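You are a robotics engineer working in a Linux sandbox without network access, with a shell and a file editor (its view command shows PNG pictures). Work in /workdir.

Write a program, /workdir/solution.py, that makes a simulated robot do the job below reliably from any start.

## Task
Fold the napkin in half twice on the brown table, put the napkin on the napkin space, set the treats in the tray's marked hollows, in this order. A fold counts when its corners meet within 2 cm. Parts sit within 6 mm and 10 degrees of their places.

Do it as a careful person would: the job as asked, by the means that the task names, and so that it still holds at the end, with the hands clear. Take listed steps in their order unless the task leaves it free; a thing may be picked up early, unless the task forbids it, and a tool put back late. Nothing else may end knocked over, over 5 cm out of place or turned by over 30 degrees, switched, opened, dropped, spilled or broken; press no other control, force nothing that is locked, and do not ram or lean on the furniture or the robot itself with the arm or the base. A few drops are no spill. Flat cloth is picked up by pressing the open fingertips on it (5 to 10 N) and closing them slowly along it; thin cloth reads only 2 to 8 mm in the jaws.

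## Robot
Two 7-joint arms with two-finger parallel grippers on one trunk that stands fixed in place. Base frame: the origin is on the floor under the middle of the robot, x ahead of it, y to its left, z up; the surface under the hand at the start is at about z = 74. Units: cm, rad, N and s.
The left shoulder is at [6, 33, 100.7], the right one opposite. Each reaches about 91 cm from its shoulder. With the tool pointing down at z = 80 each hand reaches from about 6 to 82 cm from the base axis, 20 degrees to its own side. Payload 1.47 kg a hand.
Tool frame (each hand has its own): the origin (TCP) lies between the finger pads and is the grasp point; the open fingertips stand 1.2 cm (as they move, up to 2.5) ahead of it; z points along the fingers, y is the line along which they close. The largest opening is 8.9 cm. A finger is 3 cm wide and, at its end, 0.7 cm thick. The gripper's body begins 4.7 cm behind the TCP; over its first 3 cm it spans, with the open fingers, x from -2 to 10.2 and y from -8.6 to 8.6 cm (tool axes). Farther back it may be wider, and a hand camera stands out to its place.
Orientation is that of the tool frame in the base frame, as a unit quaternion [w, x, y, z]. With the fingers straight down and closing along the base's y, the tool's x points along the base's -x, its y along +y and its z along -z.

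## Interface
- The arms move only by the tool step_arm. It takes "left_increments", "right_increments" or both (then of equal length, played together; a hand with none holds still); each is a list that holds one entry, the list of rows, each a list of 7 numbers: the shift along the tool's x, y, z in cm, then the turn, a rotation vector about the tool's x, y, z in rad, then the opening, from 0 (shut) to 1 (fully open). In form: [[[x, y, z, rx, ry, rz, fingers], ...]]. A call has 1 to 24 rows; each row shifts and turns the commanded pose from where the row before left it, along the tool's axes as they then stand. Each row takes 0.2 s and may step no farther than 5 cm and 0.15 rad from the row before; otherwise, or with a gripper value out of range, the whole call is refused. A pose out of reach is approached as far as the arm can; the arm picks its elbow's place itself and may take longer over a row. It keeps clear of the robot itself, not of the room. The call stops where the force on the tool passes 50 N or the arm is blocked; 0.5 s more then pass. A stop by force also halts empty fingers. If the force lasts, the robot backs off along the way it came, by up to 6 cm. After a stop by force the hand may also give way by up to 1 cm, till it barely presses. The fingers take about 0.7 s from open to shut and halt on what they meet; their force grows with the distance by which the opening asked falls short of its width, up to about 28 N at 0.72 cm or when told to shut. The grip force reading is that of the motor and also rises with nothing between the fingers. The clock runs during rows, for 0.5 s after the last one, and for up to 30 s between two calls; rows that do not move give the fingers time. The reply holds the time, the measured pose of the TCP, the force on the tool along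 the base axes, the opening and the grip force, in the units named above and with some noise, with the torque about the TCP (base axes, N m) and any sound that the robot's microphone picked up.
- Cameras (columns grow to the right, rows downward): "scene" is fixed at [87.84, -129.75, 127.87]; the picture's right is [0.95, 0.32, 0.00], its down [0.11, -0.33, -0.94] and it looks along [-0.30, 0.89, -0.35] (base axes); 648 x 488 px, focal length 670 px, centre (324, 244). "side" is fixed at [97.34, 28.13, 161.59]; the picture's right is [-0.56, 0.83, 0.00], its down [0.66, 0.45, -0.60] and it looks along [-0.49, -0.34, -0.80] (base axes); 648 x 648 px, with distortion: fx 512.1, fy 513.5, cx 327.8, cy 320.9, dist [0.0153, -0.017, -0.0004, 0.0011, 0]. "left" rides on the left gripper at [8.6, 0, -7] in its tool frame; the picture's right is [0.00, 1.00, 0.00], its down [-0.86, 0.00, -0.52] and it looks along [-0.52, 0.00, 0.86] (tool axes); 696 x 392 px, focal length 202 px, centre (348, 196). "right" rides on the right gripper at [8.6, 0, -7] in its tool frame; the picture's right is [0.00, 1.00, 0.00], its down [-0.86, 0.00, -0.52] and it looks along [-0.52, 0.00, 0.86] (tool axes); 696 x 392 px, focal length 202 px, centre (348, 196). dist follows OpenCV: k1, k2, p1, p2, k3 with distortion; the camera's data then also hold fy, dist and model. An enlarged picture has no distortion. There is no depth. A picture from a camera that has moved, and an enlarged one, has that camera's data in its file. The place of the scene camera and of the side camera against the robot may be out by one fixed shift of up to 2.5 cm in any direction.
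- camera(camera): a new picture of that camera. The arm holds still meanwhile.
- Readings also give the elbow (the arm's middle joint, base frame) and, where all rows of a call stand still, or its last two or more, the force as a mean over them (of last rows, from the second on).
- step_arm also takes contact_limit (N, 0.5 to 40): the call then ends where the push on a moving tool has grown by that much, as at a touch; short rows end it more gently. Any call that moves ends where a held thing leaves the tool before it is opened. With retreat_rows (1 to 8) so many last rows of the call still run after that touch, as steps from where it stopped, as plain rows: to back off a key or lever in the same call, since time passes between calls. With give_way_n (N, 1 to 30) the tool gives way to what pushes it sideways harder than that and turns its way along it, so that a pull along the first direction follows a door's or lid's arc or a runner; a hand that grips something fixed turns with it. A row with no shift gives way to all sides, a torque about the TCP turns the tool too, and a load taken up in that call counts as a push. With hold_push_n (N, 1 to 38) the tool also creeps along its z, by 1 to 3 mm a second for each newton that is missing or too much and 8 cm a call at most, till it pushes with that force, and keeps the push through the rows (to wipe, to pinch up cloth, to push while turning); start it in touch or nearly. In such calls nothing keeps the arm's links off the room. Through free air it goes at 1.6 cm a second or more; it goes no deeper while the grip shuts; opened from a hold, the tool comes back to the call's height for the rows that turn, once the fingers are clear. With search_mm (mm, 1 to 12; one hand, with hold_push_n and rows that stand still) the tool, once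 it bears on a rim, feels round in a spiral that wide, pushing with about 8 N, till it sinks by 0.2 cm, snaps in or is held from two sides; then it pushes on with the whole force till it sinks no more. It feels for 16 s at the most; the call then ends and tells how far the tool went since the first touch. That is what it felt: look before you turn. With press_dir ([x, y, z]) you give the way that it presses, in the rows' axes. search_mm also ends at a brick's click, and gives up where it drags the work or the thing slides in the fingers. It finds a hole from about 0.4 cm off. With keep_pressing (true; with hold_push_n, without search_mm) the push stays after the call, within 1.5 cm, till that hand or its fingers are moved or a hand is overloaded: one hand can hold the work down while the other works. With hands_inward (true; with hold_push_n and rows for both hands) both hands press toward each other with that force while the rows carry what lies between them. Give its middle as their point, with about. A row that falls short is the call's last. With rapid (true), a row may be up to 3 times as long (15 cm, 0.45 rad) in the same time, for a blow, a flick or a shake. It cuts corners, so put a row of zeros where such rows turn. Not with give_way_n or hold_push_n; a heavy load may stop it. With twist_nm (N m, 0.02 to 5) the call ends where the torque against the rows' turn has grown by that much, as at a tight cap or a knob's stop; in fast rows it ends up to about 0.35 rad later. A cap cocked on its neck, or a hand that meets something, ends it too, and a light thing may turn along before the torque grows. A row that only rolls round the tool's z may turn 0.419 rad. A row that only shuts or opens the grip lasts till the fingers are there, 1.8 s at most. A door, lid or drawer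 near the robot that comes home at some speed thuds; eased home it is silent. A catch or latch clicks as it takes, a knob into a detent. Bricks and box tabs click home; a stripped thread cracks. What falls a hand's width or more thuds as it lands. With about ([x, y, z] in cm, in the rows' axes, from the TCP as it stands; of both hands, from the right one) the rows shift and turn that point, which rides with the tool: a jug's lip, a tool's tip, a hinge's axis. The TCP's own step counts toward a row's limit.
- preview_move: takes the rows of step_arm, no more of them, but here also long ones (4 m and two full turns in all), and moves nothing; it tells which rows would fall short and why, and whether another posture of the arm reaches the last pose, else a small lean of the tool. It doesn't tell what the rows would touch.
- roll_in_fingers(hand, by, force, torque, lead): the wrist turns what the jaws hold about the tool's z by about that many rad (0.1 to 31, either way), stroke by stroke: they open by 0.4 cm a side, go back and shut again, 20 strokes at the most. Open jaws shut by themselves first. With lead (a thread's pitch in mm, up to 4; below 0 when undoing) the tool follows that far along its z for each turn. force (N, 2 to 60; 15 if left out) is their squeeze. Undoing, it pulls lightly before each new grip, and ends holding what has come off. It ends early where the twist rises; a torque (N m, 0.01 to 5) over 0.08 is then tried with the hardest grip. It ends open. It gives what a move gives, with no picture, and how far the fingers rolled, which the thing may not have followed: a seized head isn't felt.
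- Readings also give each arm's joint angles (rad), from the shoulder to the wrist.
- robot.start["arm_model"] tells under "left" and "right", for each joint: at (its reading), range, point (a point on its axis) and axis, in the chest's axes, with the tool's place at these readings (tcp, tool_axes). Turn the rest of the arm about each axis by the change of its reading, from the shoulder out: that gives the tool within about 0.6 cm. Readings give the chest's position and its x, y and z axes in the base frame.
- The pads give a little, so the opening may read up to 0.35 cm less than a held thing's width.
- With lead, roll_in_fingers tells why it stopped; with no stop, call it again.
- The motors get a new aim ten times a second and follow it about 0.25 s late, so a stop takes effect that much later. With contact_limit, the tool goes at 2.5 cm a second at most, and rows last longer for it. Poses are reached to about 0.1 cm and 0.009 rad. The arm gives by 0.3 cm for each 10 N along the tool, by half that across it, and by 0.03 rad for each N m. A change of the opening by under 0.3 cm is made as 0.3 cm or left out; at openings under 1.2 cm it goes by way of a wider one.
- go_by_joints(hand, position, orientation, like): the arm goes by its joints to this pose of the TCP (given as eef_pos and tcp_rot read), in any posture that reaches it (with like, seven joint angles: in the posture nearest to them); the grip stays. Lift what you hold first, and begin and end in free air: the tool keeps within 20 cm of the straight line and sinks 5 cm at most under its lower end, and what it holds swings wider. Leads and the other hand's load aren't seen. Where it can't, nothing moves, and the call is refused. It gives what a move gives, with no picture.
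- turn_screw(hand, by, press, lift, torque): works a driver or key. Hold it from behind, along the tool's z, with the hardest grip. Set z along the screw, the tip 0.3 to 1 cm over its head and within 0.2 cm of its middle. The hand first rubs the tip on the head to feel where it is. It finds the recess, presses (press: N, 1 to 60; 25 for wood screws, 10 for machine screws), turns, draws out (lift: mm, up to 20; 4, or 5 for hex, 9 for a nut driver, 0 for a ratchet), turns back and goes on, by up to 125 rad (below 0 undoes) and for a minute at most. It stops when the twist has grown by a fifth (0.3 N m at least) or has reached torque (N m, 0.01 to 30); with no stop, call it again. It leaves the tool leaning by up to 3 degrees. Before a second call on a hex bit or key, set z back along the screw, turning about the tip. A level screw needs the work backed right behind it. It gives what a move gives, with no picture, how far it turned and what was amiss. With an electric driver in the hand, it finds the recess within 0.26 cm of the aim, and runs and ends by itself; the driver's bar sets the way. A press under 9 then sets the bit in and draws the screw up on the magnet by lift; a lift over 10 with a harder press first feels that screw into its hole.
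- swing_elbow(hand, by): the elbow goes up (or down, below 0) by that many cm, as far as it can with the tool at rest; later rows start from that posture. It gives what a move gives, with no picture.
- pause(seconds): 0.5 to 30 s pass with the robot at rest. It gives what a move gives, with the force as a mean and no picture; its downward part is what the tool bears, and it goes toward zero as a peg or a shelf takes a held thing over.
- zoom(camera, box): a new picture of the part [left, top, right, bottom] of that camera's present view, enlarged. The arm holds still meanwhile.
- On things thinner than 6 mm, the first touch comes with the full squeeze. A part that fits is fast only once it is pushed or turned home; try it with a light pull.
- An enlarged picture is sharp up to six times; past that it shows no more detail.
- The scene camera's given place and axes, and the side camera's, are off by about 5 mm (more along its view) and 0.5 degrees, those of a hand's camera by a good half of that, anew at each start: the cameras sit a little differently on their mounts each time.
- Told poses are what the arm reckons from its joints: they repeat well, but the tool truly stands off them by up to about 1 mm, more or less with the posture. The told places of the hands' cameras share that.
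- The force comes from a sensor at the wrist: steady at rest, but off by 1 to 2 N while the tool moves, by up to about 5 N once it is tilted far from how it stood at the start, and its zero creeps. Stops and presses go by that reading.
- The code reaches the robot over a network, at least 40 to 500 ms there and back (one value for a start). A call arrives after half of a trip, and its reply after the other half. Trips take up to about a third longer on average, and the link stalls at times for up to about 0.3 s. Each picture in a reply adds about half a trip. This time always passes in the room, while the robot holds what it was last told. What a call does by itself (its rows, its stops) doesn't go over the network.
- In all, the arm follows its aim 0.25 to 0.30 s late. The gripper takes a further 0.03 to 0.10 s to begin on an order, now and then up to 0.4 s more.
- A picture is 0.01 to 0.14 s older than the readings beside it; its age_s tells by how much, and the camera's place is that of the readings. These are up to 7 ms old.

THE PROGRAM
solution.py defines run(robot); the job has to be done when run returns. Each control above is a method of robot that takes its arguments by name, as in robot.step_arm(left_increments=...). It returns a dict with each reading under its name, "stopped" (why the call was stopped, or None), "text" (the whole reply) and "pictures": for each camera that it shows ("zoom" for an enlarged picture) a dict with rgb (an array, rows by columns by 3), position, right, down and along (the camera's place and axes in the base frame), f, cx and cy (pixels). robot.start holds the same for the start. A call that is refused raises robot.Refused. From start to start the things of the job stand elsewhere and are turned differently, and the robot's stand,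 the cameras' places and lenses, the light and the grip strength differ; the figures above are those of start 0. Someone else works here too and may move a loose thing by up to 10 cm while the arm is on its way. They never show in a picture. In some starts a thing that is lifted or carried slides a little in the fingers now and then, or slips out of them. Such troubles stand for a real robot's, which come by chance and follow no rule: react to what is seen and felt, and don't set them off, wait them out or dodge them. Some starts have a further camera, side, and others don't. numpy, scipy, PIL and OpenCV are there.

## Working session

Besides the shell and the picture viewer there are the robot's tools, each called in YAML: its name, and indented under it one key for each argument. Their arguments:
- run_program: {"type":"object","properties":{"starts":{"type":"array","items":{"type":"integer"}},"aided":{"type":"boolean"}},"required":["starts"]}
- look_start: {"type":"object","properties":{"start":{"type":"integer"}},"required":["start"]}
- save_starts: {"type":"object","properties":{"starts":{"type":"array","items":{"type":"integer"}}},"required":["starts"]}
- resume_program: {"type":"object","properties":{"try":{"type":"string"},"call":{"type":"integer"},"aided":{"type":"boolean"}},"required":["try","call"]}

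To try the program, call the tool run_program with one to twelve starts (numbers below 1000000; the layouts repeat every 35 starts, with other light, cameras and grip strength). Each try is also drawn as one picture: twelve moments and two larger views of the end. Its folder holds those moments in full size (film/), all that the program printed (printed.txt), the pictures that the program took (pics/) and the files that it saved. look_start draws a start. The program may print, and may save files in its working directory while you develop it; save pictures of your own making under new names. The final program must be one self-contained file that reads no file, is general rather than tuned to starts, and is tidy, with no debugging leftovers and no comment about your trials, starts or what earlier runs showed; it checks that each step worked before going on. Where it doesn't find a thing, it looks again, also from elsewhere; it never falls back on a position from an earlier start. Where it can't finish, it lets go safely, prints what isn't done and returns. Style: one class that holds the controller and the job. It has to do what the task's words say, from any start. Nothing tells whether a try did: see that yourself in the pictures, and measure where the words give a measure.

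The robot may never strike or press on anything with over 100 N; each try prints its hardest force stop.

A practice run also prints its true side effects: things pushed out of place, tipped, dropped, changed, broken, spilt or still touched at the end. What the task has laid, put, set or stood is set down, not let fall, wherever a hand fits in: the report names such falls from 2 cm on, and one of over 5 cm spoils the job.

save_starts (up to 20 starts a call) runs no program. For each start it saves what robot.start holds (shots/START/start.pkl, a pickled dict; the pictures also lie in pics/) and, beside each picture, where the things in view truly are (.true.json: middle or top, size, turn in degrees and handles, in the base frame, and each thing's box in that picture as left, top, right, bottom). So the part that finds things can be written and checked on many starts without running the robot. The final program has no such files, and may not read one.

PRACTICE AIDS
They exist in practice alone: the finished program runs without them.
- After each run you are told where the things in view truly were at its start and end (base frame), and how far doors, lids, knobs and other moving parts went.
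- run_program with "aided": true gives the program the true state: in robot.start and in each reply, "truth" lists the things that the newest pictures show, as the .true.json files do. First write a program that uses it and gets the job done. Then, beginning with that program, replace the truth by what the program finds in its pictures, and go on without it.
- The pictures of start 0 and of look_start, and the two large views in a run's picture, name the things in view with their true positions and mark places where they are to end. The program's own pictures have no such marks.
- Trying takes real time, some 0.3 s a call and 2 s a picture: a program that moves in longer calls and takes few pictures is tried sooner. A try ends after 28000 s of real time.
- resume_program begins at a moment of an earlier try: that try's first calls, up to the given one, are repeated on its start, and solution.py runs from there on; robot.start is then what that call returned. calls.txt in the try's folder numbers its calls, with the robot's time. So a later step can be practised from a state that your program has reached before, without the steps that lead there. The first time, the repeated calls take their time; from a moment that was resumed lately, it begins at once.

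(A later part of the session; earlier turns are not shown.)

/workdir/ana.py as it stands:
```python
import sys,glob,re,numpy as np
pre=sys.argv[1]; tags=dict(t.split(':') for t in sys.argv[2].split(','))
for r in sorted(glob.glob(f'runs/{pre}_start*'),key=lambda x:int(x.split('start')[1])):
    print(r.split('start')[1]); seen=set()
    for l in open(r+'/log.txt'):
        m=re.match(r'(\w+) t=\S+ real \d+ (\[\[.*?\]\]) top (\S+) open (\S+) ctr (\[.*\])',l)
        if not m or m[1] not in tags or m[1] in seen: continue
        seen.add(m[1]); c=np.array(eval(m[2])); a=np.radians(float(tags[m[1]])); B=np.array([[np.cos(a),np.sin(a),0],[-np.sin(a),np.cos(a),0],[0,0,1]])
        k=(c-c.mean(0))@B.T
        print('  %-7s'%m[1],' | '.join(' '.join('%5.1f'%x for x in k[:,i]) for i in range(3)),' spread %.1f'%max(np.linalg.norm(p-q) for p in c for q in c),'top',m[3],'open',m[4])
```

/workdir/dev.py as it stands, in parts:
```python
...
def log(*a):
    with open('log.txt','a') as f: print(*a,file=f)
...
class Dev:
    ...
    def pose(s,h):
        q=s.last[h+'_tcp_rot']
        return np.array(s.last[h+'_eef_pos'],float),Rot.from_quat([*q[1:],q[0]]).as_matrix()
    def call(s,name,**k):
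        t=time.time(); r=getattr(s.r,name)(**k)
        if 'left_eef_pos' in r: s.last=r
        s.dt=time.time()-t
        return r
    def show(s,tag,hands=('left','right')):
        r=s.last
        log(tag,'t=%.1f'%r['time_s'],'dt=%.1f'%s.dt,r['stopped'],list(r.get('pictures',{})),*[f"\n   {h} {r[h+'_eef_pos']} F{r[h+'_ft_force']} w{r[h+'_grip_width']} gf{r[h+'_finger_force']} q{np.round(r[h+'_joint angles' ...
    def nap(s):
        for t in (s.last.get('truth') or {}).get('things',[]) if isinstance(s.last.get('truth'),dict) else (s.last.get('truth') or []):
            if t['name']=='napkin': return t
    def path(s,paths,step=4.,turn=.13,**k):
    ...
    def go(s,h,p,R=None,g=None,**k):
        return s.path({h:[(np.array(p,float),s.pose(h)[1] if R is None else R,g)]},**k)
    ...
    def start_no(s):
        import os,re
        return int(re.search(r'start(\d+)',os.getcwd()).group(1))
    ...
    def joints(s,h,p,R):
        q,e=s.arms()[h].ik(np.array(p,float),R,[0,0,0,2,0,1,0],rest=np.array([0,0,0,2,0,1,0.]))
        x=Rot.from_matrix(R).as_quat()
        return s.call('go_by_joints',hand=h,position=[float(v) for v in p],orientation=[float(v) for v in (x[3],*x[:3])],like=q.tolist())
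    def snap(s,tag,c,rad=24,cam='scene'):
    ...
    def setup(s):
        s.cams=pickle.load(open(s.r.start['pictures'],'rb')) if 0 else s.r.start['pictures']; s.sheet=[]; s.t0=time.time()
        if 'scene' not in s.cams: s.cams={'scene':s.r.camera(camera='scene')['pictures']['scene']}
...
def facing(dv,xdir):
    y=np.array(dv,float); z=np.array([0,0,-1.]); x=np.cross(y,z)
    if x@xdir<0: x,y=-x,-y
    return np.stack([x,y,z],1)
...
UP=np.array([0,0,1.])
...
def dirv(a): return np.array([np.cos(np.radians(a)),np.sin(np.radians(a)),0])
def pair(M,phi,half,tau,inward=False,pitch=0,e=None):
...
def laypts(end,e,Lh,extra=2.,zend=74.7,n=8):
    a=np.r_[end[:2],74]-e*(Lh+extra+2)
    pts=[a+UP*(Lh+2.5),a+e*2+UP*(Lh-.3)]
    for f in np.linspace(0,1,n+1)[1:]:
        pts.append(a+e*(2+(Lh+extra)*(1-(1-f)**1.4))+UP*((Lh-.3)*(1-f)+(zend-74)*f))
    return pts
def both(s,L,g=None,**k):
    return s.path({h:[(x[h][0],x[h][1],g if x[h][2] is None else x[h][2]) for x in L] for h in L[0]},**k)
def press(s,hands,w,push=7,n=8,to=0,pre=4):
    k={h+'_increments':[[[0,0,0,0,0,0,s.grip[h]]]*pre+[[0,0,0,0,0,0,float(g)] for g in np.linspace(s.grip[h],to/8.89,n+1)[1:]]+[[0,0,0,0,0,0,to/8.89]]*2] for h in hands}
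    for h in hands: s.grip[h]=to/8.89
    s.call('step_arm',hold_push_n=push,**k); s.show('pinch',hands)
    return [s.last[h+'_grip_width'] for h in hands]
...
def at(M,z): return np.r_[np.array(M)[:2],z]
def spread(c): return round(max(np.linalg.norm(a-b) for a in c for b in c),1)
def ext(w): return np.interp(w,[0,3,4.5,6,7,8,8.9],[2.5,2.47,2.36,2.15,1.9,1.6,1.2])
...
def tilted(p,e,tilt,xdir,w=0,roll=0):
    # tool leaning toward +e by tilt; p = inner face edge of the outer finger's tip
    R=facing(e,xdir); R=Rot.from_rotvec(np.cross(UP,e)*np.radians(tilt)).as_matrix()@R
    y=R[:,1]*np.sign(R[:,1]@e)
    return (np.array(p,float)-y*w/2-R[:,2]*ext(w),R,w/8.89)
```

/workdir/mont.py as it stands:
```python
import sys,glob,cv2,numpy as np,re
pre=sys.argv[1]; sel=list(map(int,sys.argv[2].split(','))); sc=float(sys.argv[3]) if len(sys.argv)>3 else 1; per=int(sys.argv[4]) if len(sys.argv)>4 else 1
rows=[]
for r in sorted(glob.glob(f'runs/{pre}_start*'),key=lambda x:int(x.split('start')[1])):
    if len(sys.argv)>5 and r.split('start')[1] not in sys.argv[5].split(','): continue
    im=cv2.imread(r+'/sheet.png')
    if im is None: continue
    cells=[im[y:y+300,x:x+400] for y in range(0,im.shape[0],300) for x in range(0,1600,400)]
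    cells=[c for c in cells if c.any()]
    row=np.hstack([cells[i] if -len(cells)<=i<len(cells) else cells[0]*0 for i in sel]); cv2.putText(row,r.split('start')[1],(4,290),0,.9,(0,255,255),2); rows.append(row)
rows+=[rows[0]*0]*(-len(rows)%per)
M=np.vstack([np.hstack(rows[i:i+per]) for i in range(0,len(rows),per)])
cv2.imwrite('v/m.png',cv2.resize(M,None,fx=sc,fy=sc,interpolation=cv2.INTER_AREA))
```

View /workdir/v/m.png

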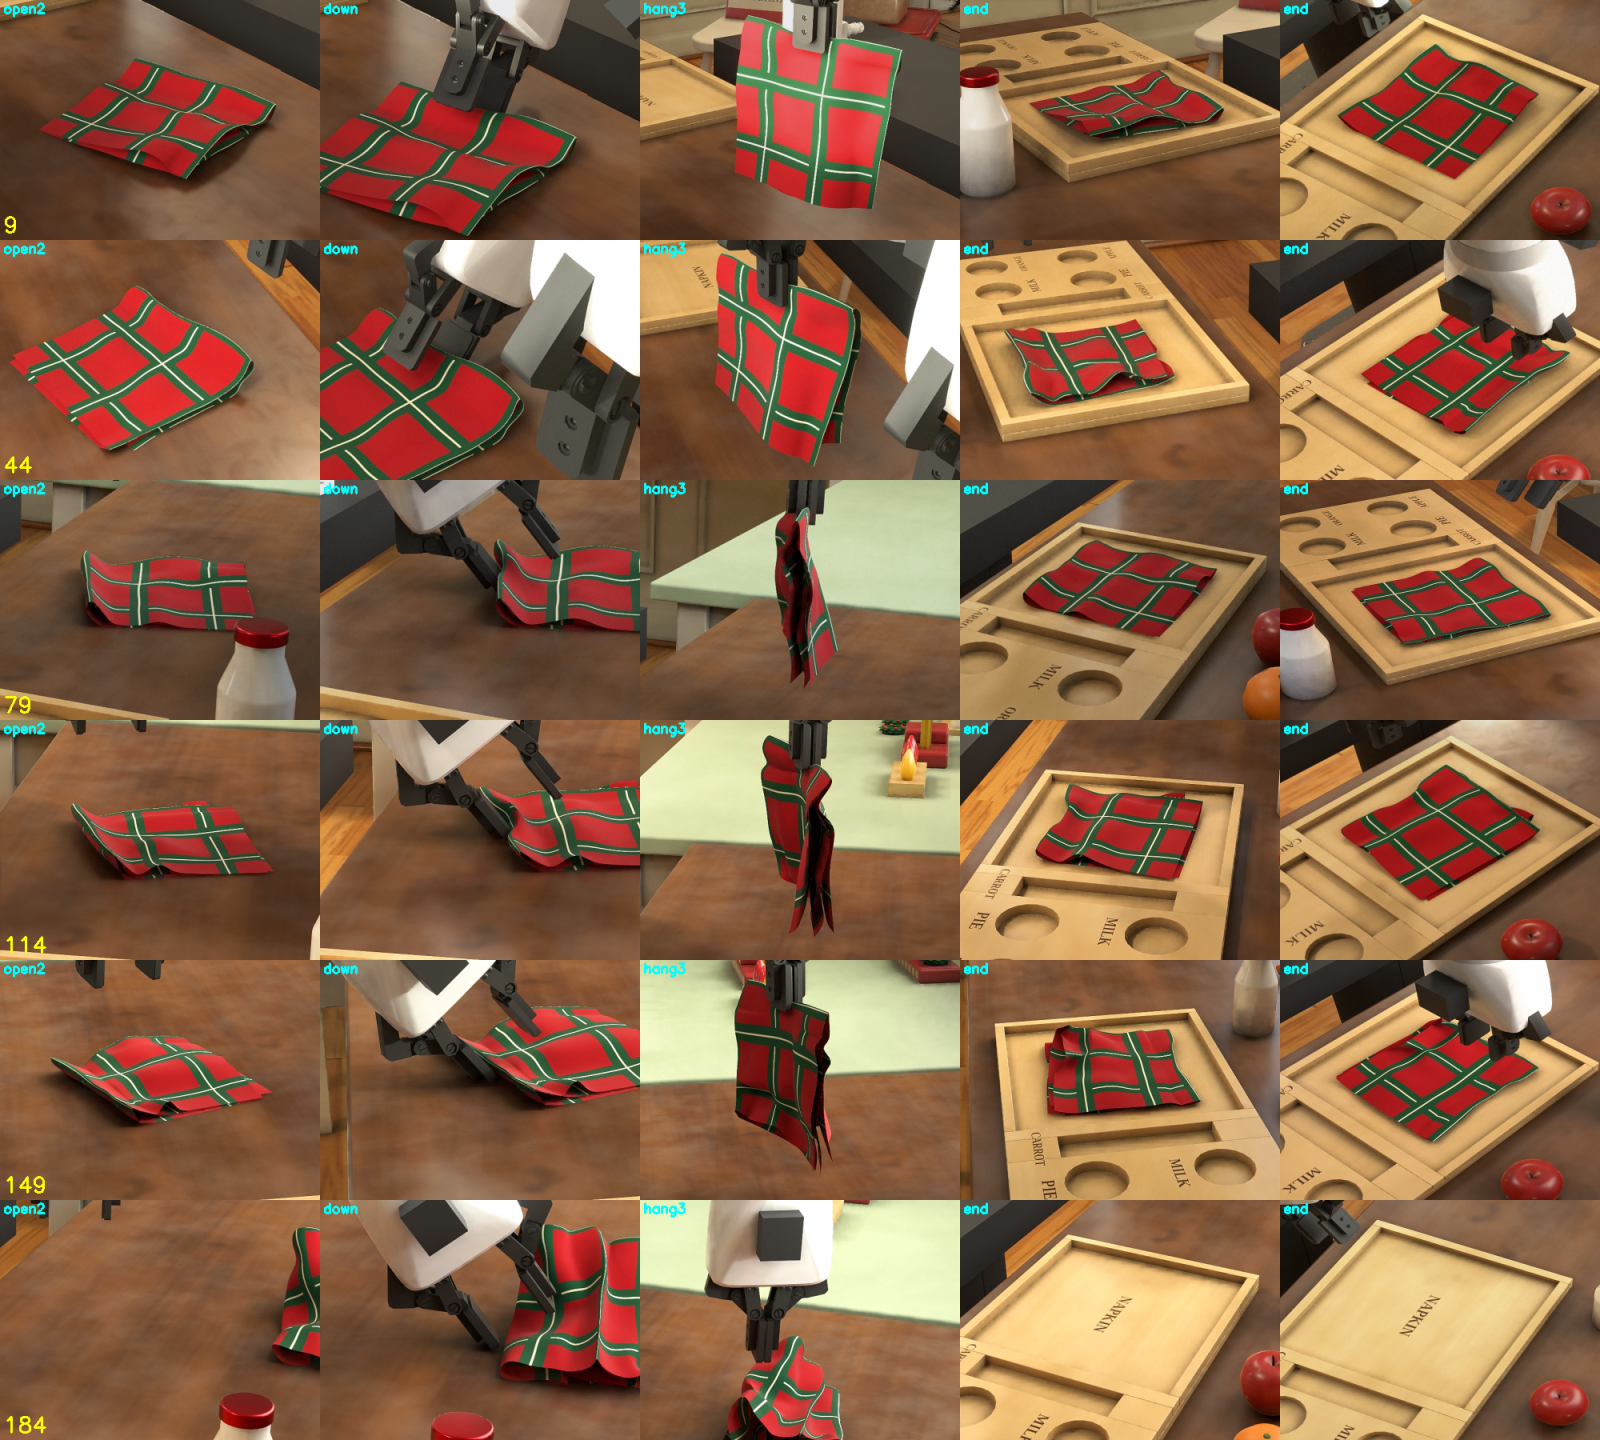

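```bash
cd /workdir && cut -c1-200 runs/014_start184/calls.txt | sed -n 10,22p; grep -A2 -E "^(pre2|pinch)" runs/014_start184/log.txt | cut -c1-170; grep -E "^(hang2|laid2)" runs/014_start184/log.txt runs/014_start9/log.txt | cut -c1-220; grep -A2 "^scoop" runs/014_start9/log.txt; ls runs/014_start184
```

```text
10 27.9 s zoom
11 29.8 s step_arm
12 34.0 s step_arm
13 44.5 s step_arm
14 47.8 s step_arm
15 48.0 s zoom
16 49.4 s step_arm
17 49.7 s zoom
18 54.1 s step_arm
19 54.4 s zoom
20 57.5 s step_arm
21 61.0 s go_by_joints
22 62.8 s step_arm
pinch t=14.4 dt=25.5 None [] 
   left [44.8, 33.35, 76.59] F[-0.7, -1.0, 6.0] w0.15 gf21.0 q[-0.13, 0.15, 0.12, 2.56, -0.04, 0.43, 1.6] 
   right [45.03, 5.51, 76.57] F[-1.8, -1.3, 8.5] w0.15 gf20.6 q[0.46, 0.57, 0.34, 1.91, -0.29, 0.7, -0.61]
--
pre2 t=34.0 dt=6.7 None [] 
   left [45.42, 23.75, 76.78] F[0.1, 0.0, 0.2] w7.03 gf0.1 q[-0.16, 0.18, 0.36, 2.53, 0.03, 0.4, 2.08] 
   right [49.99, 11.16, 76.72] F[-0.2, 0.1, 0.2] w6.95 gf0.1 q[0.66, 0.74, 0.13, 1.58, -0.01, 0.79, 1.98]
pinch t=44.5 dt=88.8 None [] 
   left [45.62, 23.64, 76.62] F[-0.8, 0.3, 8.3] w0.19 gf21.4 q[-0.15, 0.19, 0.35, 2.52, 0.02, 0.39, 2.09] 
   right [50.18, 11.38, 76.68] F[-0.6, -0.7, 8.1] w0.19 gf21.2 q[0.67, 0.75, 0.12, 1.57, -0.01, 0.78, 1.98]
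runs/014_start184/log.txt:hang2 t=47.8 real 250 [[59.3, 14.0, 75.8], [59.5, 14.2, 77.1], [58.0, 12.7, 76.6], [61.5, 14.5, 76.8]] top 91.0 open 0.06 ctr [57.5, 20.6, 83.9]
runs/014_start184/log.txt:laid2 t=49.4 real 267 [[60.9, 13.0, 75.1], [60.3, 13.0, 76.8], [57.5, 11.2, 76.5], [62.7, 13.5, 76.0]] top 89.1 open 0.07 ctr [58.0, 20.2, 82.4]
runs/014_start9/log.txt:hang2 t=47.2 real 247 [[60.2, 13.8, 76.7], [59.7, 13.6, 77.3], [59.3, 12.8, 76.8], [61.0, 13.7, 76.9]] top 91.6 open 0.07 ctr [57.8, 20.5, 84.1]
runs/014_start9/log.txt:laid2 t=52.0 real 309 [[52.5, 10.5, 74.0], [51.4, 10.7, 74.1], [51.8, 9.9, 74.0], [52.7, 10.3, 74.0]] top 78.1 open 0.19 ctr [43.2, 14.9, 74.9]
scoop t=63.1 dt=9.5 None [] 
   left [45.05, 48.01, 99.98] F[-0.3, -0.1, -0.2] w3.96 gf0.0 q[-0.46, -0.18, 0.02, 2.14, 0.15, 1.2, 1.42] 
   right [37.57, 12.82, 77.64] F[-0.1, 0.1, 0.2] w4.03 gf0.1 q[0.76, 0.47, 0.27, 2.14, -1.63, 0.49, 0.55]
calls.txt
film
film.png
log.txt
pics
printed.txt
sheet.png
solution.py
```

```bash
cd /workdir && python - <<'EOF'
s=open('dev.py').read()
s=s.replace("        s.dt=time.time()-t\n","        s.dt=time.time()-t\n        if r.get('stopped'): log('STOPPED',name,r['stopped'],r['text'][:300].replace('\\n',' | '))\n")
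s+='''
def pairt(M,phi,half,tau,inward,e,tilt,g=None):
    u=dirv(phi); n=np.cross(UP,u); out={}; T=Rot.from_rotvec(np.cross(UP,e)*np.radians(tilt)).as_matrix()
    for h,s in(('left',1),('right',-1)):
        R=facing(n,u*(s if not(inward and h=='right') else -s))
        R=T@Rot.from_rotvec(n*np.radians(tau)*s).as_matrix()@R
        out[h]=(np.array(M,float)+u*s*half-2.5*R[:,2]+UP*1.5*np.sin(np.radians(tau)),R,g)
    return out
def release(F,p,e,tilt):
    if tilt<1: return [F(p,0,g) for g in(.15,.3,.45,.45)]+[F(p+e*2+UP*1.5,0,None),F(p+e*3+UP*12,0,None)]
    b=e*np.sin(np.radians(tilt))+UP*np.cos(np.radians(tilt))
    return [F(p,tilt,g) for g in(.16,.2,.2)]+[F(p+b*k+e*k*.25,tilt,None) for k in(1.5,3,4.5)]+[F(p+b*4.5+e+UP*9,0,None)]
'''
open('dev.py','w').write(s)
EOF
cat > solution.py <<'EOF'
import sys; sys.path.insert(0,'/workdir')
from dev import *
# tilt1, extra1, tilt2, tilt3
V=[(35,2,0,38),(35,2,25,38),(20,2,15,38),(45,2,35,38),(35,6,25,20),(0,6,25,38)]
H=('left','right')
def run(robot):
    d=Dev(robot); d.setup(); v=V[(d.start_no()-9)//35]; t1,ex1,t2,t3=v; w=4.5; ex,w2,half,tau=6,7,6.2,10
    c=np.array(d.nap()['own_corners']); M=c.mean(0); C=M+[0,0,5]
    u=c[0]+c[3]-c[1]-c[2]; phi=np.degrees(np.arctan2(u[1],u[0]))
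    P=pair(at(M,92),phi,14,0,True)
    for h in H: d.joints(h,*P[h][:2])
    d.both([pair(at(M,z),phi,14,0,True) for z in(79,74.6)],w/8.89)
    ws=d.press(H,w); Lh=16-w/2; p1=20; e=dirv(p1+90); pts=laypts(M+e*5.5+[3,-2,0],e,Lh,zend=74.8+t1*.012)
    pts=[p-e*(ex1-2) for p in pts]+[pts[-1]+e*t1*.02]
    L=[pair(at(M,pts[0][2]),phi,14,0,True)]+[pair(at(M+(pts[0]-M)*f,pts[0][2]),phi+(p1-phi)*f,14,0,True) for f in np.linspace(0,1,9)[1:]]
    d.both(L,step=2.5); d.snap('hang',C)
    F=lambda p,t,g=None:pairt(p,p1,14,0,True,e,t,g)
    d.both([F(p,t) for p,t in zip(pts[1:],np.interp(range(len(pts)-1),[1,len(pts)-3],[0,t1]))],step=2.5); d.snap('laid',C)
    d.both(release(F,pts[-1],e,t1))
    d.snap('open',C); c=d.oc
    u=c[0]+c[3]-c[1]-c[2]; p2=np.degrees(np.arctan2(u[1],u[0]))+90; M=c.mean(0)+dirv(p2)*7.7
    P=pair(at(M,88),p2,12,tau)
    d.both([{'left':(d.pose('left')[0]+[0,8,0],d.pose('left')[1],None),'right':(d.pose('right')[0]+[0,-16,0],d.pose('right')[1],None)}])
    d.both([P,pair(at(M,80),p2,half,tau),pair(at(M,74.8-2.5+ext(w2)),p2,half,tau)],w2/8.89,turn=.15); d.show('pre2')
    ws+=d.press(H,w2,n=10)
    e=dirv(p2+90); Lh=16-w2/2; pts=laypts(M+e*(13-w2/2),e,Lh,zend=75.5)
    pts=[p-e*(ex-2) for p in pts]+[pts[-1],pts[-1]-UP*(.5-t2*.01)]
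    d.both([pair(p,p2,half,tau) for p in [at(M,pts[0][2]),pts[0]]],step=2.5); d.snap('hang2',C)
    F=lambda p,t,g=None:pairt(p,p2,half,tau,False,e,t,g)
    d.both([F(p,t) for p,t in zip(pts[1:],np.interp(range(len(pts)-1),[1,len(pts)-4],[0,t2]))],step=2.); d.snap('laid2',C,16)
    d.both(release(F,pts[-1],e,t2))
    d.snap('open2',pts[-1]-e*4,14); c=d.oc; s2=spread(c)
    K=np.array(d.ctr)+e*7.7; u=dirv(p2); log('K from release',(K-pts[-1])@e,(K-pts[-1])@u)
    d.go('left',[45,48,100],step=5); h='right'
    def run1(L,**k): d.path({h:L},**k)
    w=4.; t=38; I=at(K+e*1.5,74.1+.7*np.sin(np.radians(t))); G=I-e*3.5
    d.joints(h,*tilted(I+UP*14,e,t,u,w)[:2])
    run1([tilted(I+UP*z,e,t,u,w) for z in(6,0)]); run1([tilted(G,e,t,u,w)],step=.7); d.show('scoop'); d.snap('down',K,12)
    run1([tilted(G,e,t,u,x) for x in list(np.linspace(w,0,9)[1:])+[0,0]])
    ws.append(d.last['right_grip_width'])
    F=lambda p,e=e,u=u:tilted(p,e,0,u)
    run1([F(at(G-e*5,82)),F(at(G-e*7,92))],step=2.5); d.snap('hang3',at(G-e*7,86),14)
    T=np.array([40.6,-24.9,74.8]); e3=dirv(180); Lh=13.8; end=T+e3*(Lh-8.8)
    pts=[p+UP*.8 for p in laypts(end,e3,Lh,extra=1,zend=75.3)]
    tl=[0,0]+list(np.linspace(0,t3,len(pts)-1)[1:])
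    G=lambda p,t,g=None:tilted(p,e3,t,dirv(90))[:2]+(g,)
    run1([G(at(pts[0],93),0)],step=3.5); run1([G(p,t) for p,t in zip(pts,tl)],step=2.); d.snap('laid3',T,16)
    run1(release(G,pts[-1],e3,t3))
    d.snap('end',T,16); d.snap('end',T,16,'side'); c=d.oc
    print(v,ws,'fold2',s2,'end',spread(c),'real %.0f'%(time.time()-d.t0))
EOF
```

```text
(no output)
```

run_program:
  starts: [9,44,79,114,149,184]
  aided: true

```text
start 9: the program ran to its end; ended at 76 s after 33 calls; force stops 0; side effects: none; picture: runs/015_start9/film.png
truly, at the start (base frame, cm): napkin middle [44.9, 19.4, 74.2], its own corners [[28.7, 34.8, 74.0], [29.0, 3.7, 74.0], [60.9, 3.6, 74.1], [60.6, 35.5, 74.0]], 100% lying open; brown table top [61.0, -5.0, 74.0], turned -90.0 degrees; napkin space top [40.6, -24.9, 74.8], turned -90.0 degrees; wooden treat tray middle [40.6, -34.0, 74.9], turned -90.0 degrees; small milk bottle middle [58.3, -16.3, 79.2], turned -78.0 degrees; mince pie middle [67.8, -21.0, 75.4], turned -178.0 degrees; small orange middle [61.1, -39.9, 76.2], turned 114.0 degrees; small apple middle [58.9, -31.1, 76.4], turned -89.0 degrees; carrot middle [68.6, -6.7, 75.1], turned 22.0 degrees
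truly, at the end (base frame, cm): napkin middle [39.8, -24.9, 75.5], its own corners [[47.2, -32.8, 74.8], [45.1, -32.3, 74.9], [45.2, -32.8, 74.8], [47.0, -32.4, 74.9]], 21% lying open; brown table top [61.0, -5.0, 74.0], turned -90.0 degrees; napkin space top [40.6, -24.9, 74.8], turned -90.0 degrees; wooden treat tray middle [40.6, -34.0, 74.9], turned -90.0 degrees; small milk bottle middle [58.3, -16.3, 79.2], turned -78.0 degrees; mince pie middle [67.8, -21.0, 75.4], turned -178.0 degrees; small orange middle [61.1, -39.9, 76.2], turned 114.0 degrees; small apple middle [58.9, -31.1, 76.4], turned -89.0 degrees; carrot middle [68.6, -6.7, 75.1], turned 22.0 degrees
(35, 2, 0, 38) [0.14, 0.14, 0.22, 0.22, 0.25] fold2 1.9 end 2.2 real 517

start 44: the program ran to its end; ended at 88 s after 33 calls; force stops 0; side effects: none; picture: runs/015_start44/film.png
truly, at the start (base frame, cm): napkin middle [44.9, 19.4, 74.2], its own corners [[28.7, 34.8, 74.0], [29.0, 3.7, 74.0], [60.9, 3.6, 74.1], [60.6, 35.5, 74.0]], 100% lying open; brown table top [61.0, -5.0, 74.0], turned -90.0 degrees; napkin space top [40.6, -24.9, 74.8], turned -90.0 degrees; wooden treat tray middle [40.6, -34.0, 74.9], turned -90.0 degrees; small milk bottle middle [58.3, -16.3, 79.2], turned -78.0 degrees; mince pie middle [67.8, -21.0, 75.4], turned -178.0 degrees; small orange middle [61.1, -39.9, 76.2], turned 114.0 degrees; small apple middle [58.9, -31.1, 76.4], turned -89.0 degrees; carrot middle [68.6, -6.7, 75.1], turned 22.0 degrees
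truly, at the end (base frame, cm): napkin middle [42.2, -25.4, 76.0], its own corners [[51.6, -29.3, 76.0], [51.3, -28.0, 76.7], [49.1, -31.7, 74.8], [48.5, -31.6, 75.4]], 21% lying open; brown table top [61.0, -5.0, 74.0], turned -90.0 degrees; napkin space top [40.6, -24.9, 74.8], turned -90.0 degrees; wooden treat tray middle [40.6, -34.0, 74.9], turned -90.0 degrees; small milk bottle middle [58.3, -16.3, 79.2], turned -78.0 degrees; mince pie middle [67.8, -21.0, 75.4], turned -178.0 degrees; small orange middle [61.1, -39.9, 76.2], turned 114.0 degrees; small apple middle [58.9, -31.1, 76.4], turned -89.0 degrees; carrot middle [68.6, -6.7, 75.1], turned 22.0 degrees
(35, 2, 25, 38) [0.16, 0.16, 0.2, 0.2, 0.2] fold2 1.0 end 4.8 real 645

start 79: the program ran to its end; ended at 79 s after 33 calls; force stops 0; side effects: none; picture: runs/015_start79/film.png
truly, at the start (base frame, cm): napkin middle [44.9, 19.4, 74.2], its own corners [[28.6, 34.8, 74.0], [29.0, 3.7, 74.0], [60.9, 3.6, 74.1], [60.6, 35.6, 74.0]], 100% lying open; brown table top [61.0, -5.0, 74.0], turned -90.0 degrees; napkin space top [40.6, -24.9, 74.8], turned -90.0 degrees; wooden treat tray middle [40.7, -34.0, 74.9], turned -90.0 degrees; small milk bottle middle [58.3, -16.3, 79.2], turned -78.0 degrees; mince pie middle [67.8, -21.0, 75.4], turned -178.0 degrees; small orange middle [61.1, -39.9, 76.2], turned 114.0 degrees; small apple middle [58.9, -31.1, 76.4], turned -89.0 degrees; carrot middle [68.6, -6.7, 75.1], turned 22.0 degrees
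truly, at the end (base frame, cm): napkin middle [41.1, -24.3, 75.2], its own corners [[48.9, -31.7, 74.8], [49.1, -30.3, 74.8], [48.7, -30.9, 74.8], [49.2, -28.7, 75.0]], 22% lying open; brown table top [61.0, -5.0, 74.0], turned -90.0 degrees; napkin space top [40.6, -24.9, 74.8], turned -90.0 degrees; wooden treat tray middle [40.7, -34.0, 74.9], turned -90.0 degrees; small milk bottle middle [58.3, -16.3, 79.2], turned -78.0 degrees; mince pie middle [67.8, -21.0, 75.4], turned -178.0 degrees; small orange middle [61.1, -39.9, 76.2], turned 114.0 degrees; small apple middle [58.9, -31.1, 76.4], turned -89.0 degrees; carrot middle [68.6, -6.7, 75.1], turned 22.0 degrees
(20, 2, 15, 38) [0.15, 0.15, 0.25, 0.2, 0.2] fold2 1.4 end 3.0 real 521

start 114: the program ran to its end; ended at 79 s after 33 calls; force stops 0; side effects: none; picture: runs/015_start114/film.png
truly, at the start (base frame, cm): napkin middle [44.9, 19.4, 74.2], its own corners [[28.7, 34.8, 74.0], [29.0, 3.7, 74.0], [60.9, 3.6, 74.1], [60.6, 35.5, 74.0]], 100% lying open; brown table top [61.0, -5.0, 74.0], turned -90.0 degrees; napkin space top [40.6, -24.9, 74.8], turned -90.0 degrees; wooden treat tray middle [40.6, -34.0, 74.9], turned -90.0 degrees; small milk bottle middle [58.3, -16.3, 79.2], turned -78.0 degrees; mince pie middle [67.8, -21.0, 75.4], turned -178.0 degrees; small orange middle [61.1, -39.9, 76.2], turned 114.0 degrees; small apple middle [58.9, -31.1, 76.4], turned -89.0 degrees; carrot middle [68.6, -6.7, 75.1], turned 22.0 degrees
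truly, at the end (base frame, cm): napkin middle [45.1, -23.3, 76.8], its own corners [[54.4, -24.7, 74.3], [54.0, -26.1, 75.6], [50.2, -29.2, 76.5], [53.8, -26.9, 75.5]], 20% lying open; brown table top [61.0, -5.0, 74.0], turned -90.0 degrees; napkin space top [40.6, -24.9, 74.8], turned -90.0 degrees; wooden treat tray middle [40.6, -34.0, 74.9], turned -90.0 degrees; small milk bottle middle [58.3, -16.3, 79.2], turned -78.0 degrees; mince pie middle [67.8, -21.0, 75.4], turned -178.0 degrees; small orange middle [61.1, -39.9, 76.2], turned 114.0 degrees; small apple middle [58.9, -31.1, 76.4], turned -89.0 degrees; carrot middle [68.6, -6.7, 75.1], turned 22.0 degrees
(45, 2, 35, 38) [0.16, 0.16, 0.2, 0.2, 0.16] fold2 2.2 end 6.6 real 555

start 149: the program ran to its end; ended at 82 s after 33 calls; force stops 0; side effects: none; picture: runs/015_start149/film.png
truly, at the start (base frame, cm): napkin middle [44.9, 19.4, 74.2], its own corners [[28.7, 34.8, 74.0], [29.0, 3.7, 74.0], [60.9, 3.6, 74.1], [60.6, 35.5, 74.0]], 100% lying open; brown table top [61.0, -5.0, 74.0], turned -90.0 degrees; napkin space top [40.6, -24.9, 74.8], turned -90.0 degrees; wooden treat tray middle [40.6, -34.0, 74.9], turned -90.0 degrees; small milk bottle middle [58.3, -16.3, 79.2], turned -78.0 degrees; mince pie middle [67.8, -21.0, 75.4], turned -178.0 degrees; small orange middle [61.1, -39.9, 76.2], turned 114.0 degrees; small apple middle [58.9, -31.1, 76.4], turned -89.0 degrees; carrot middle [68.6, -6.7, 75.1], turned 22.0 degrees
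truly, at the end (base frame, cm): napkin middle [42.3, 15.4, 74.5], its own corners [[52.1, 11.5, 74.0], [51.4, 11.4, 74.1], [51.7, 11.4, 74.0], [51.0, 10.4, 74.6]], 21% lying open; brown table top [61.0, -5.0, 74.0], turned -90.0 degrees; napkin space top [40.6, -24.9, 74.8], turned -90.0 degrees; wooden treat tray middle [40.6, -34.0, 74.9], turned -90.0 degrees; small milk bottle middle [58.3, -16.3, 79.2], turned -78.0 degrees; mince pie middle [67.8, -21.0, 75.4], turned -178.0 degrees; small orange middle [61.1, -39.9, 76.2], turned 114.0 degrees; small apple middle [58.9, -31.1, 76.4], turned -89.0 degrees; carrot middle [68.6, -6.7, 75.1], turned 22.0 degrees
(35, 6, 25, 20) [0.16, 0.16, 0.23, 0.21, 0.0] fold2 1.5 end 1.7 real 542

start 184: the program ran to its end; ended at 84 s after 33 calls; force stops 0; side effects: none; picture: runs/015_start184/film.png
truly, at the start (base frame, cm): napkin middle [44.9, 19.4, 74.2], its own corners [[28.7, 34.8, 74.0], [29.0, 3.7, 74.0], [60.9, 3.6, 74.1], [60.6, 35.5, 74.0]], 100% lying open; brown table top [61.0, -5.0, 74.0], turned -90.0 degrees; napkin space top [40.6, -24.9, 74.8], turned -90.0 degrees; wooden treat tray middle [40.6, -34.0, 74.9], turned -90.0 degrees; small milk bottle middle [58.3, -16.3, 79.2], turned -78.0 degrees; mince pie middle [67.8, -21.0, 75.4], turned -178.0 degrees; small orange middle [61.1, -39.9, 76.2], turned 114.0 degrees; small apple middle [58.9, -31.1, 76.4], turned -89.0 degrees; carrot middle [68.6, -6.7, 75.1], turned 22.0 degrees
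truly, at the end (base frame, cm): napkin middle [41.0, -25.0, 75.3], its own corners [[48.5, -32.4, 74.8], [48.1, -30.8, 75.2], [48.1, -31.8, 74.8], [47.5, -33.0, 75.2]], 23% lying open; brown table top [61.0, -5.0, 74.0], turned -90.0 degrees; napkin space top [40.6, -24.9, 74.8], turned -90.0 degrees; wooden treat tray middle [40.6, -34.0, 74.9], turned -90.0 degrees; small milk bottle middle [58.3, -16.3, 79.2], turned -78.0 degrees; mince pie middle [67.8, -21.0, 75.4], turned -178.0 degrees; small orange middle [61.1, -39.9, 76.2], turned 114.0 degrees; small apple middle [58.9, -31.1, 76.4], turned -89.0 degrees; carrot middle [68.6, -6.7, 75.1], turned 22.0 degrees
(0, 6, 25, 38) [0.15, 0.15, 0.23, 0.23, 0.19] fold2 1.8 end 2.3 real 593
```

```bash
cd /workdir; python ana.py 015 laid:110,open:110,laid2:200,open2:200,end:180; grep -hE "STOPPED" runs/015*/log.txt | cut -c1-200; python mont.py 015 2,5,6,10 0.7
```

```text
9
  laid      0.3  -0.1  -0.2   0.1 | -16.1  15.6  16.1 -15.5 |  -0.0  -0.0   0.1  -0.0  spread 32.2 top 76.6 open 0.48
  open      0.3  -0.1  -0.2   0.1 | -16.1  15.6  16.1 -15.5 |  -0.0  -0.0   0.1  -0.0  spread 32.2 top 75.7 open 0.49
  laid2    -1.0   0.8   0.7  -0.5 |   0.3  -0.6   0.2   0.1 |  -0.0   0.0  -0.0   0.0  spread 2.0 top 77.9 open 0.21
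  open2    -0.9   0.8   0.6  -0.5 |   0.2  -0.6   0.2   0.2 |  -0.0   0.0  -0.0   0.0  spread 1.9 top 77.1 open 0.23
  end      -1.1   1.0   0.9  -0.9 |   0.2  -0.3   0.2  -0.2 |  -0.1   0.0  -0.1   0.1  spread 2.2 top 77.6 open 0.21
44
  laid      0.1   0.1  -0.2  -0.0 | -16.0  15.6  16.1 -15.7 |  -0.0  -0.0   0.0   0.0  spread 32.1 top 76.3 open 0.47
  open      0.0   0.1  -0.2   0.0 | -16.0  15.6  16.1 -15.7 |  -0.0  -0.0   0.0   0.0  spread 32.0 top 75.1 open 0.49
  laid2     0.3   0.2  -0.3  -0.1 |   0.5  -0.6  -0.0   0.1 |  -0.0   0.0  -0.0   0.0  spread 1.1 top 77.8 open 0.2
  open2     0.3   0.1  -0.5   0.1 |   0.4  -0.6  -0.1   0.3 |  -0.0   0.0  -0.0   0.0  spread 1.0 top 76.1 open 0.22
  end      -1.5  -1.1   1.0   1.6 |  -0.9  -2.0   1.5   1.5 |   0.2   1.2  -1.0  -0.4  spread 4.7 top 80.1 open 0.2
79
  laid      0.0   0.1  -0.1  -0.0 | -16.2  15.7  16.0 -15.4 |  -0.1  -0.1  -0.0   0.3  spread 32.2 top 76.4 open 0.48
  open     -0.0   0.1  -0.0  -0.1 | -16.2  15.7  15.9 -15.4 |  -0.1  -0.1   0.0   0.2  spread 32.1 top 76.2 open 0.5
  laid2     0.3   0.1   0.2  -0.6 |   0.8  -0.3   0.2  -0.6 |  -0.0   0.0  -0.0   0.0  spread 1.6 top 78.1 open 0.2
  open2     0.3   0.1   0.0  -0.4 |   0.8  -0.4   0.0  -0.4 |  -0.1   0.0  -0.1   0.1  spread 1.4 top 76.0 open 0.24
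  end       0.1  -0.1   0.3  -0.2 |   1.3  -0.1   0.5  -1.7 |  -0.0  -0.0  -0.0   0.2  spread 3.0 top 77.5 open 0.22
114
  laid      0.3  -0.2  -0.2   0.1 | -16.1  15.7  16.2 -15.8 |  -0.0  -0.0   0.1  -0.0  spread 32.4 top 76.8 open 0.49
  open      0.3  -0.2  -0.2   0.1 | -16.1  15.7  16.2 -15.8 |  -0.0  -0.0   0.1  -0.0  spread 32.3 top 76.2 open 0.5
  laid2    -1.1   0.7   0.2   0.1 |  -0.8   0.3   0.9  -0.4 |  -0.1   0.0  -0.1   0.1  spread 2.2 top 80.2 open 0.21
  open2    -1.0   0.6   0.2   0.1 |  -0.8   0.3   1.0  -0.5 |  -0.2  -0.0   0.2   0.0  spread 2.2 top 76.1 open 0.24
  end      -1.3  -0.9   3.0  -0.7 |  -2.0  -0.6   2.5   0.2 |  -1.2   0.0   1.0   0.0  spread 6.6 top 80.5 open 0.2
149
  laid      0.1  -0.0  -0.1   0.0 | -16.2  15.8  16.1 -15.7 |  -0.0  -0.0   0.0   0.0  spread 32.3 top 76.4 open 0.48
  open      0.1   0.0  -0.1  -0.0 | -16.2  15.8  16.1 -15.7 |  -0.0  -0.0   0.0   0.0  spread 32.3 top 75.4 open 0.5
  laid2    -0.6   0.2  -0.2   0.6 |  -0.1  -0.2  -0.1   0.4 |  -0.1   0.0  -0.1   0.2  spread 1.3 top 77.8 open 0.19
  open2    -0.7   0.1  -0.1   0.6 |  -0.1  -0.3  -0.1   0.5 |  -0.2  -0.1  -0.2   0.4  spread 1.5 top 76.3 open 0.21
  end      -0.6   0.1  -0.2   0.5 |  -0.3  -0.2  -0.2   0.8 |  -0.2  -0.1  -0.2   0.4  spread 1.7 top 76.3 open 0.21
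184
  laid      0.1   0.6  -0.4  -0.3 | -16.1  15.6  15.9 -15.5 |  -0.0  -0.0   0.0   0.0  spread 32.0 top 76.3 open 0.45
  open      0.0   0.6  -0.4  -0.3 | -16.1  15.6  15.9 -15.4 |  -0.0  -0.0   0.0   0.0  spread 32.0 top 75.9 open 0.49
  laid2    -0.5   0.2   0.1   0.2 |   0.4  -1.0  -0.1   0.7 |  -0.2   0.1  -0.2   0.2  spread 1.7 top 78.1 open 0.21
  open2    -0.6   0.2   0.1   0.3 |   0.4  -1.0  -0.2   0.8 |  -0.2   0.2  -0.2   0.1  spread 1.8 top 75.9 open 0.23
  end      -0.5  -0.1  -0.1   0.5 |   0.4  -1.2  -0.2   1.0 |  -0.2   0.2  -0.2   0.2  spread 2.3 top 77.4 open 0.23
STOPPED step_arm stopped in row 12 (right hand): the held thing left the tool; the commanded pose is now the measured one time_s: 75.8 | left_eef_pos: [45.13, 47.94, 99.96] | left_tcp_rot: [0.192, 0.5
```

View /workdir/v/m.png

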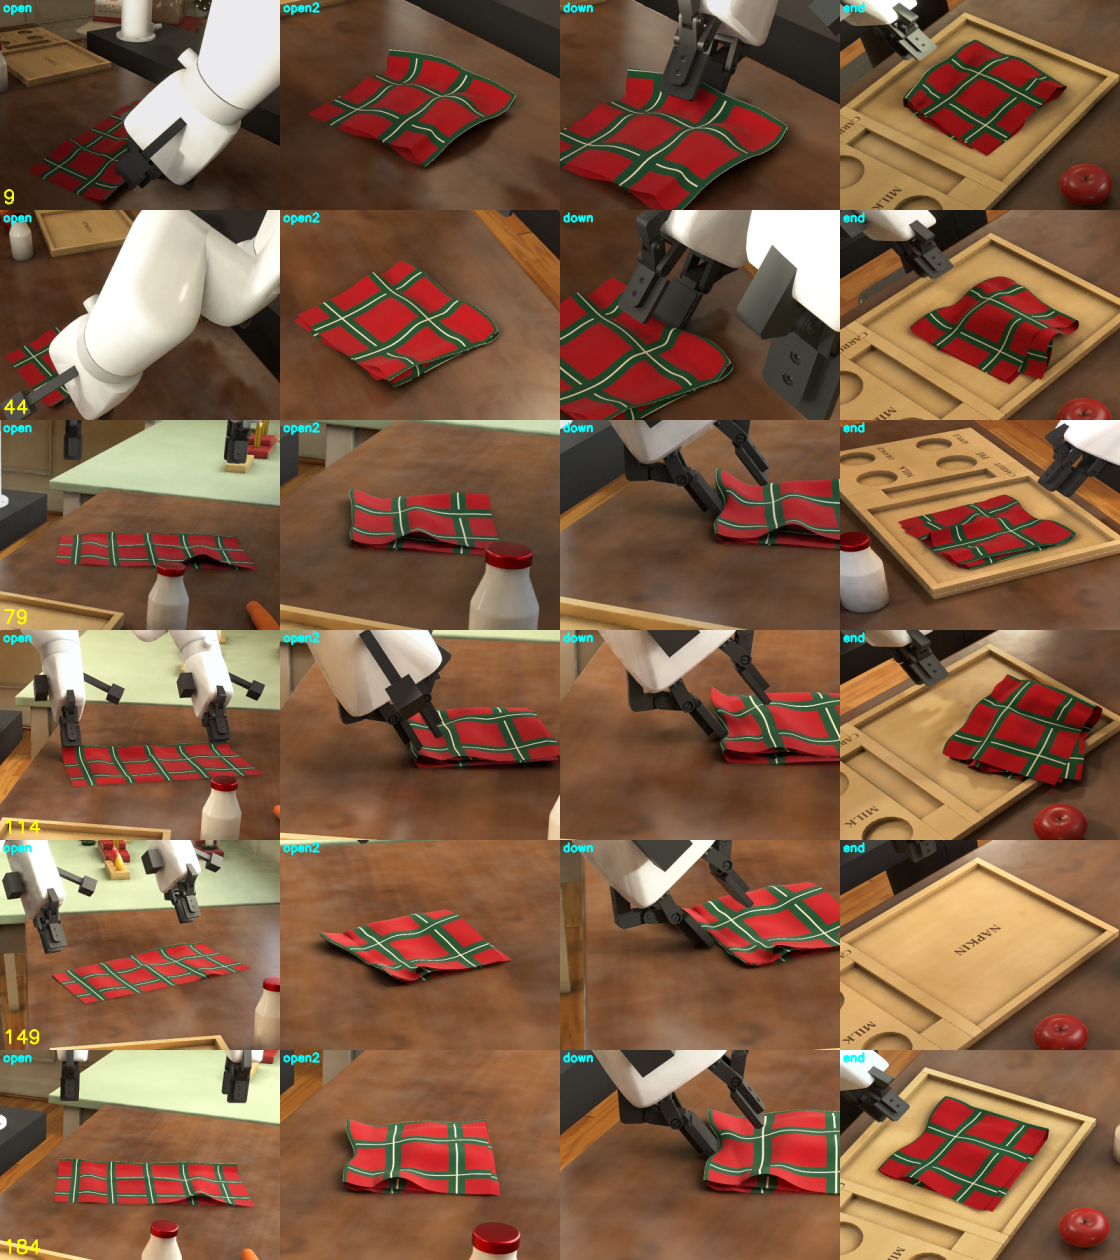

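```bash
cd /workdir && grep -c STOPPED runs/015*/log.txt; grep -h "K from" runs/015*/log.txt; sed -n 6,14p runs/015_start114/calls.txt; python ana.py 015 hang2:200,down:200,hang3:200,laid3:180; python mont.py 015 7,8,9 0.7 2
```

```text
runs/015_start114/log.txt:1
runs/015_start149/log.txt:0
runs/015_start184/log.txt:0
runs/015_start44/log.txt:0
runs/015_start79/log.txt:0
runs/015_start9/log.txt:0
K from release -1.5059977789634036 -0.6385420985447016
K from release 3.873161500371007 -0.4495956257110517
K from release 3.807288619697696 -0.4816941506050942
K from release 3.896062734077004 -0.5010074087092435
K from release 3.7445073433263514 -0.4598557804557452
K from release 2.977884408594623 -1.015460331622795
6 27.1 s zoom
7 31.5 s step_arm
8 31.6 s zoom
9 33.2 s step_arm
10 33.3 s zoom
11 35.2 s step_arm
12 39.3 s step_arm
13 43.8 s step_arm
14 47.0 s step_arm
9
  hang2    -0.8   0.6   1.3  -1.1 |   1.0  -0.3  -0.6  -0.1 |  -0.2   0.5  -0.2  -0.1  spread 2.6 top 91.1 open 0.09
  down     -0.9   0.8   0.6  -0.5 |   0.2  -0.6   0.2   0.2 |  -0.0   0.0  -0.0   0.0  spread 1.9 top 77.2 open 0.23
  hang3    -0.6   0.7   2.6  -2.7 |   0.5  -0.3  -0.2   0.1 |  -1.0   0.9   0.5  -0.6  spread 5.4 top 94.2 open 0.07
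  laid3    -1.1   1.1   0.9  -0.9 |   0.2  -0.3   0.3  -0.1 |  -0.1   0.1  -0.1   0.2  spread 2.3 top 78.0 open 0.21
44
  hang2    -0.2  -0.2   1.4  -1.0 |   0.3  -0.3  -0.2   0.2 |   0.2   0.2  -0.5   0.0  spread 2.5 top 91.4 open 0.07
  down      0.2   0.1  -0.6   0.2 |   0.4  -0.6  -0.1   0.3 |  -0.1   0.0  -0.1   0.1  spread 1.0 top 75.8 open 0.22
  hang3    -0.6   0.6   2.2  -2.2 |   0.2  -0.5   0.2   0.2 |  -0.0  -0.2  -0.2   0.5  spread 4.4 top 93.3 open 0.08
  laid3    -1.4  -1.1   0.9   1.5 |  -1.6  -2.1   1.8   1.8 |   0.1   1.5  -1.1  -0.3  spread 5.1 top 80.6 open 0.19
79
  hang2     0.4   0.4   1.4  -2.1 |   0.7  -0.5  -0.0  -0.1 |   0.4  -0.3  -0.4   0.4  spread 3.5 top 91.5 open 0.07
  down      0.3   0.1  -0.0  -0.4 |   0.8  -0.4   0.0  -0.4 |  -0.0   0.0  -0.0   0.0  spread 1.4 top 75.9 open 0.23
  hang3     0.5   0.3   1.7  -2.5 |   0.8   0.4   0.6  -1.8 |   0.0   0.0   0.0  -0.1  spread 4.9 top 93.6 open 0.07
  laid3     0.0  -0.2   0.2  -0.2 |   1.2   0.0   0.6  -1.9 |  -0.0  -0.0  -0.1   0.2  spread 3.1 top 78.4 open 0.22
114
  hang2     0.4  -0.1   0.9  -1.3 |  -0.4   0.4   0.4  -0.4 |  -0.6   0.4  -0.5   0.6  spread 2.6 top 91.2 open 0.07
  down     -1.0   0.6   0.2   0.1 |  -0.9   0.4   0.9  -0.4 |  -0.1  -0.1   0.0   0.1  spread 2.2 top 76.0 open 0.23
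  hang3    -0.5  -0.8   2.7  -1.4 |  -0.7   0.2   1.2  -0.8 |  -1.1   0.4   0.4   0.2  spread 4.6 top 93.2 open 0.08
  laid3    -1.4  -0.4   2.4  -0.5 |  -2.0  -0.6   2.4   0.2 |  -0.8   0.0   0.2   0.7  spread 5.9 top 80.9 open 0.2
149
  hang2     0.1   0.4   0.9  -1.4 |   0.0  -0.1  -0.3   0.4 |  -0.5  -0.1  -0.7   1.3  spread 3.1 top 91.6 open 0.07
  down     -0.6   0.1  -0.2   0.7 |  -0.1  -0.2  -0.1   0.5 |  -0.2  -0.1  -0.2   0.4  spread 1.5 top 76.3 open 0.21
  hang3    -0.6   0.1  -0.2   0.8 |  -0.1  -0.3  -0.2   0.5 |  -0.2  -0.1  -0.2   0.4  spread 1.7 top 76.3 open 0.21
  laid3    -0.6   0.1  -0.2   0.5 |  -0.3  -0.2  -0.2   0.8 |  -0.2  -0.1  -0.2   0.4  spread 1.7 top 76.3 open 0.21
184
  hang2     0.1   0.4   1.7  -2.2 |   0.3  -0.5   0.1   0.1 |  -0.3   0.0  -0.2   0.5  spread 3.9 top 91.8 open 0.09
  down     -0.5   0.1  -0.0   0.4 |   0.5  -1.0  -0.2   0.8 |  -0.2   0.1  -0.2   0.1  spread 1.8 top 75.8 open 0.23
  hang3     0.1   0.1   0.8  -0.9 |   0.4  -1.0   0.0   0.6 |  -0.5   0.0   0.0   0.4  spread 2.0 top 93.3 open 0.06
  laid3    -0.5   0.0   0.0   0.5 |   0.4  -1.2  -0.1   1.0 |  -0.2   0.2  -0.2   0.2  spread 2.3 top 77.4 open 0.22
```

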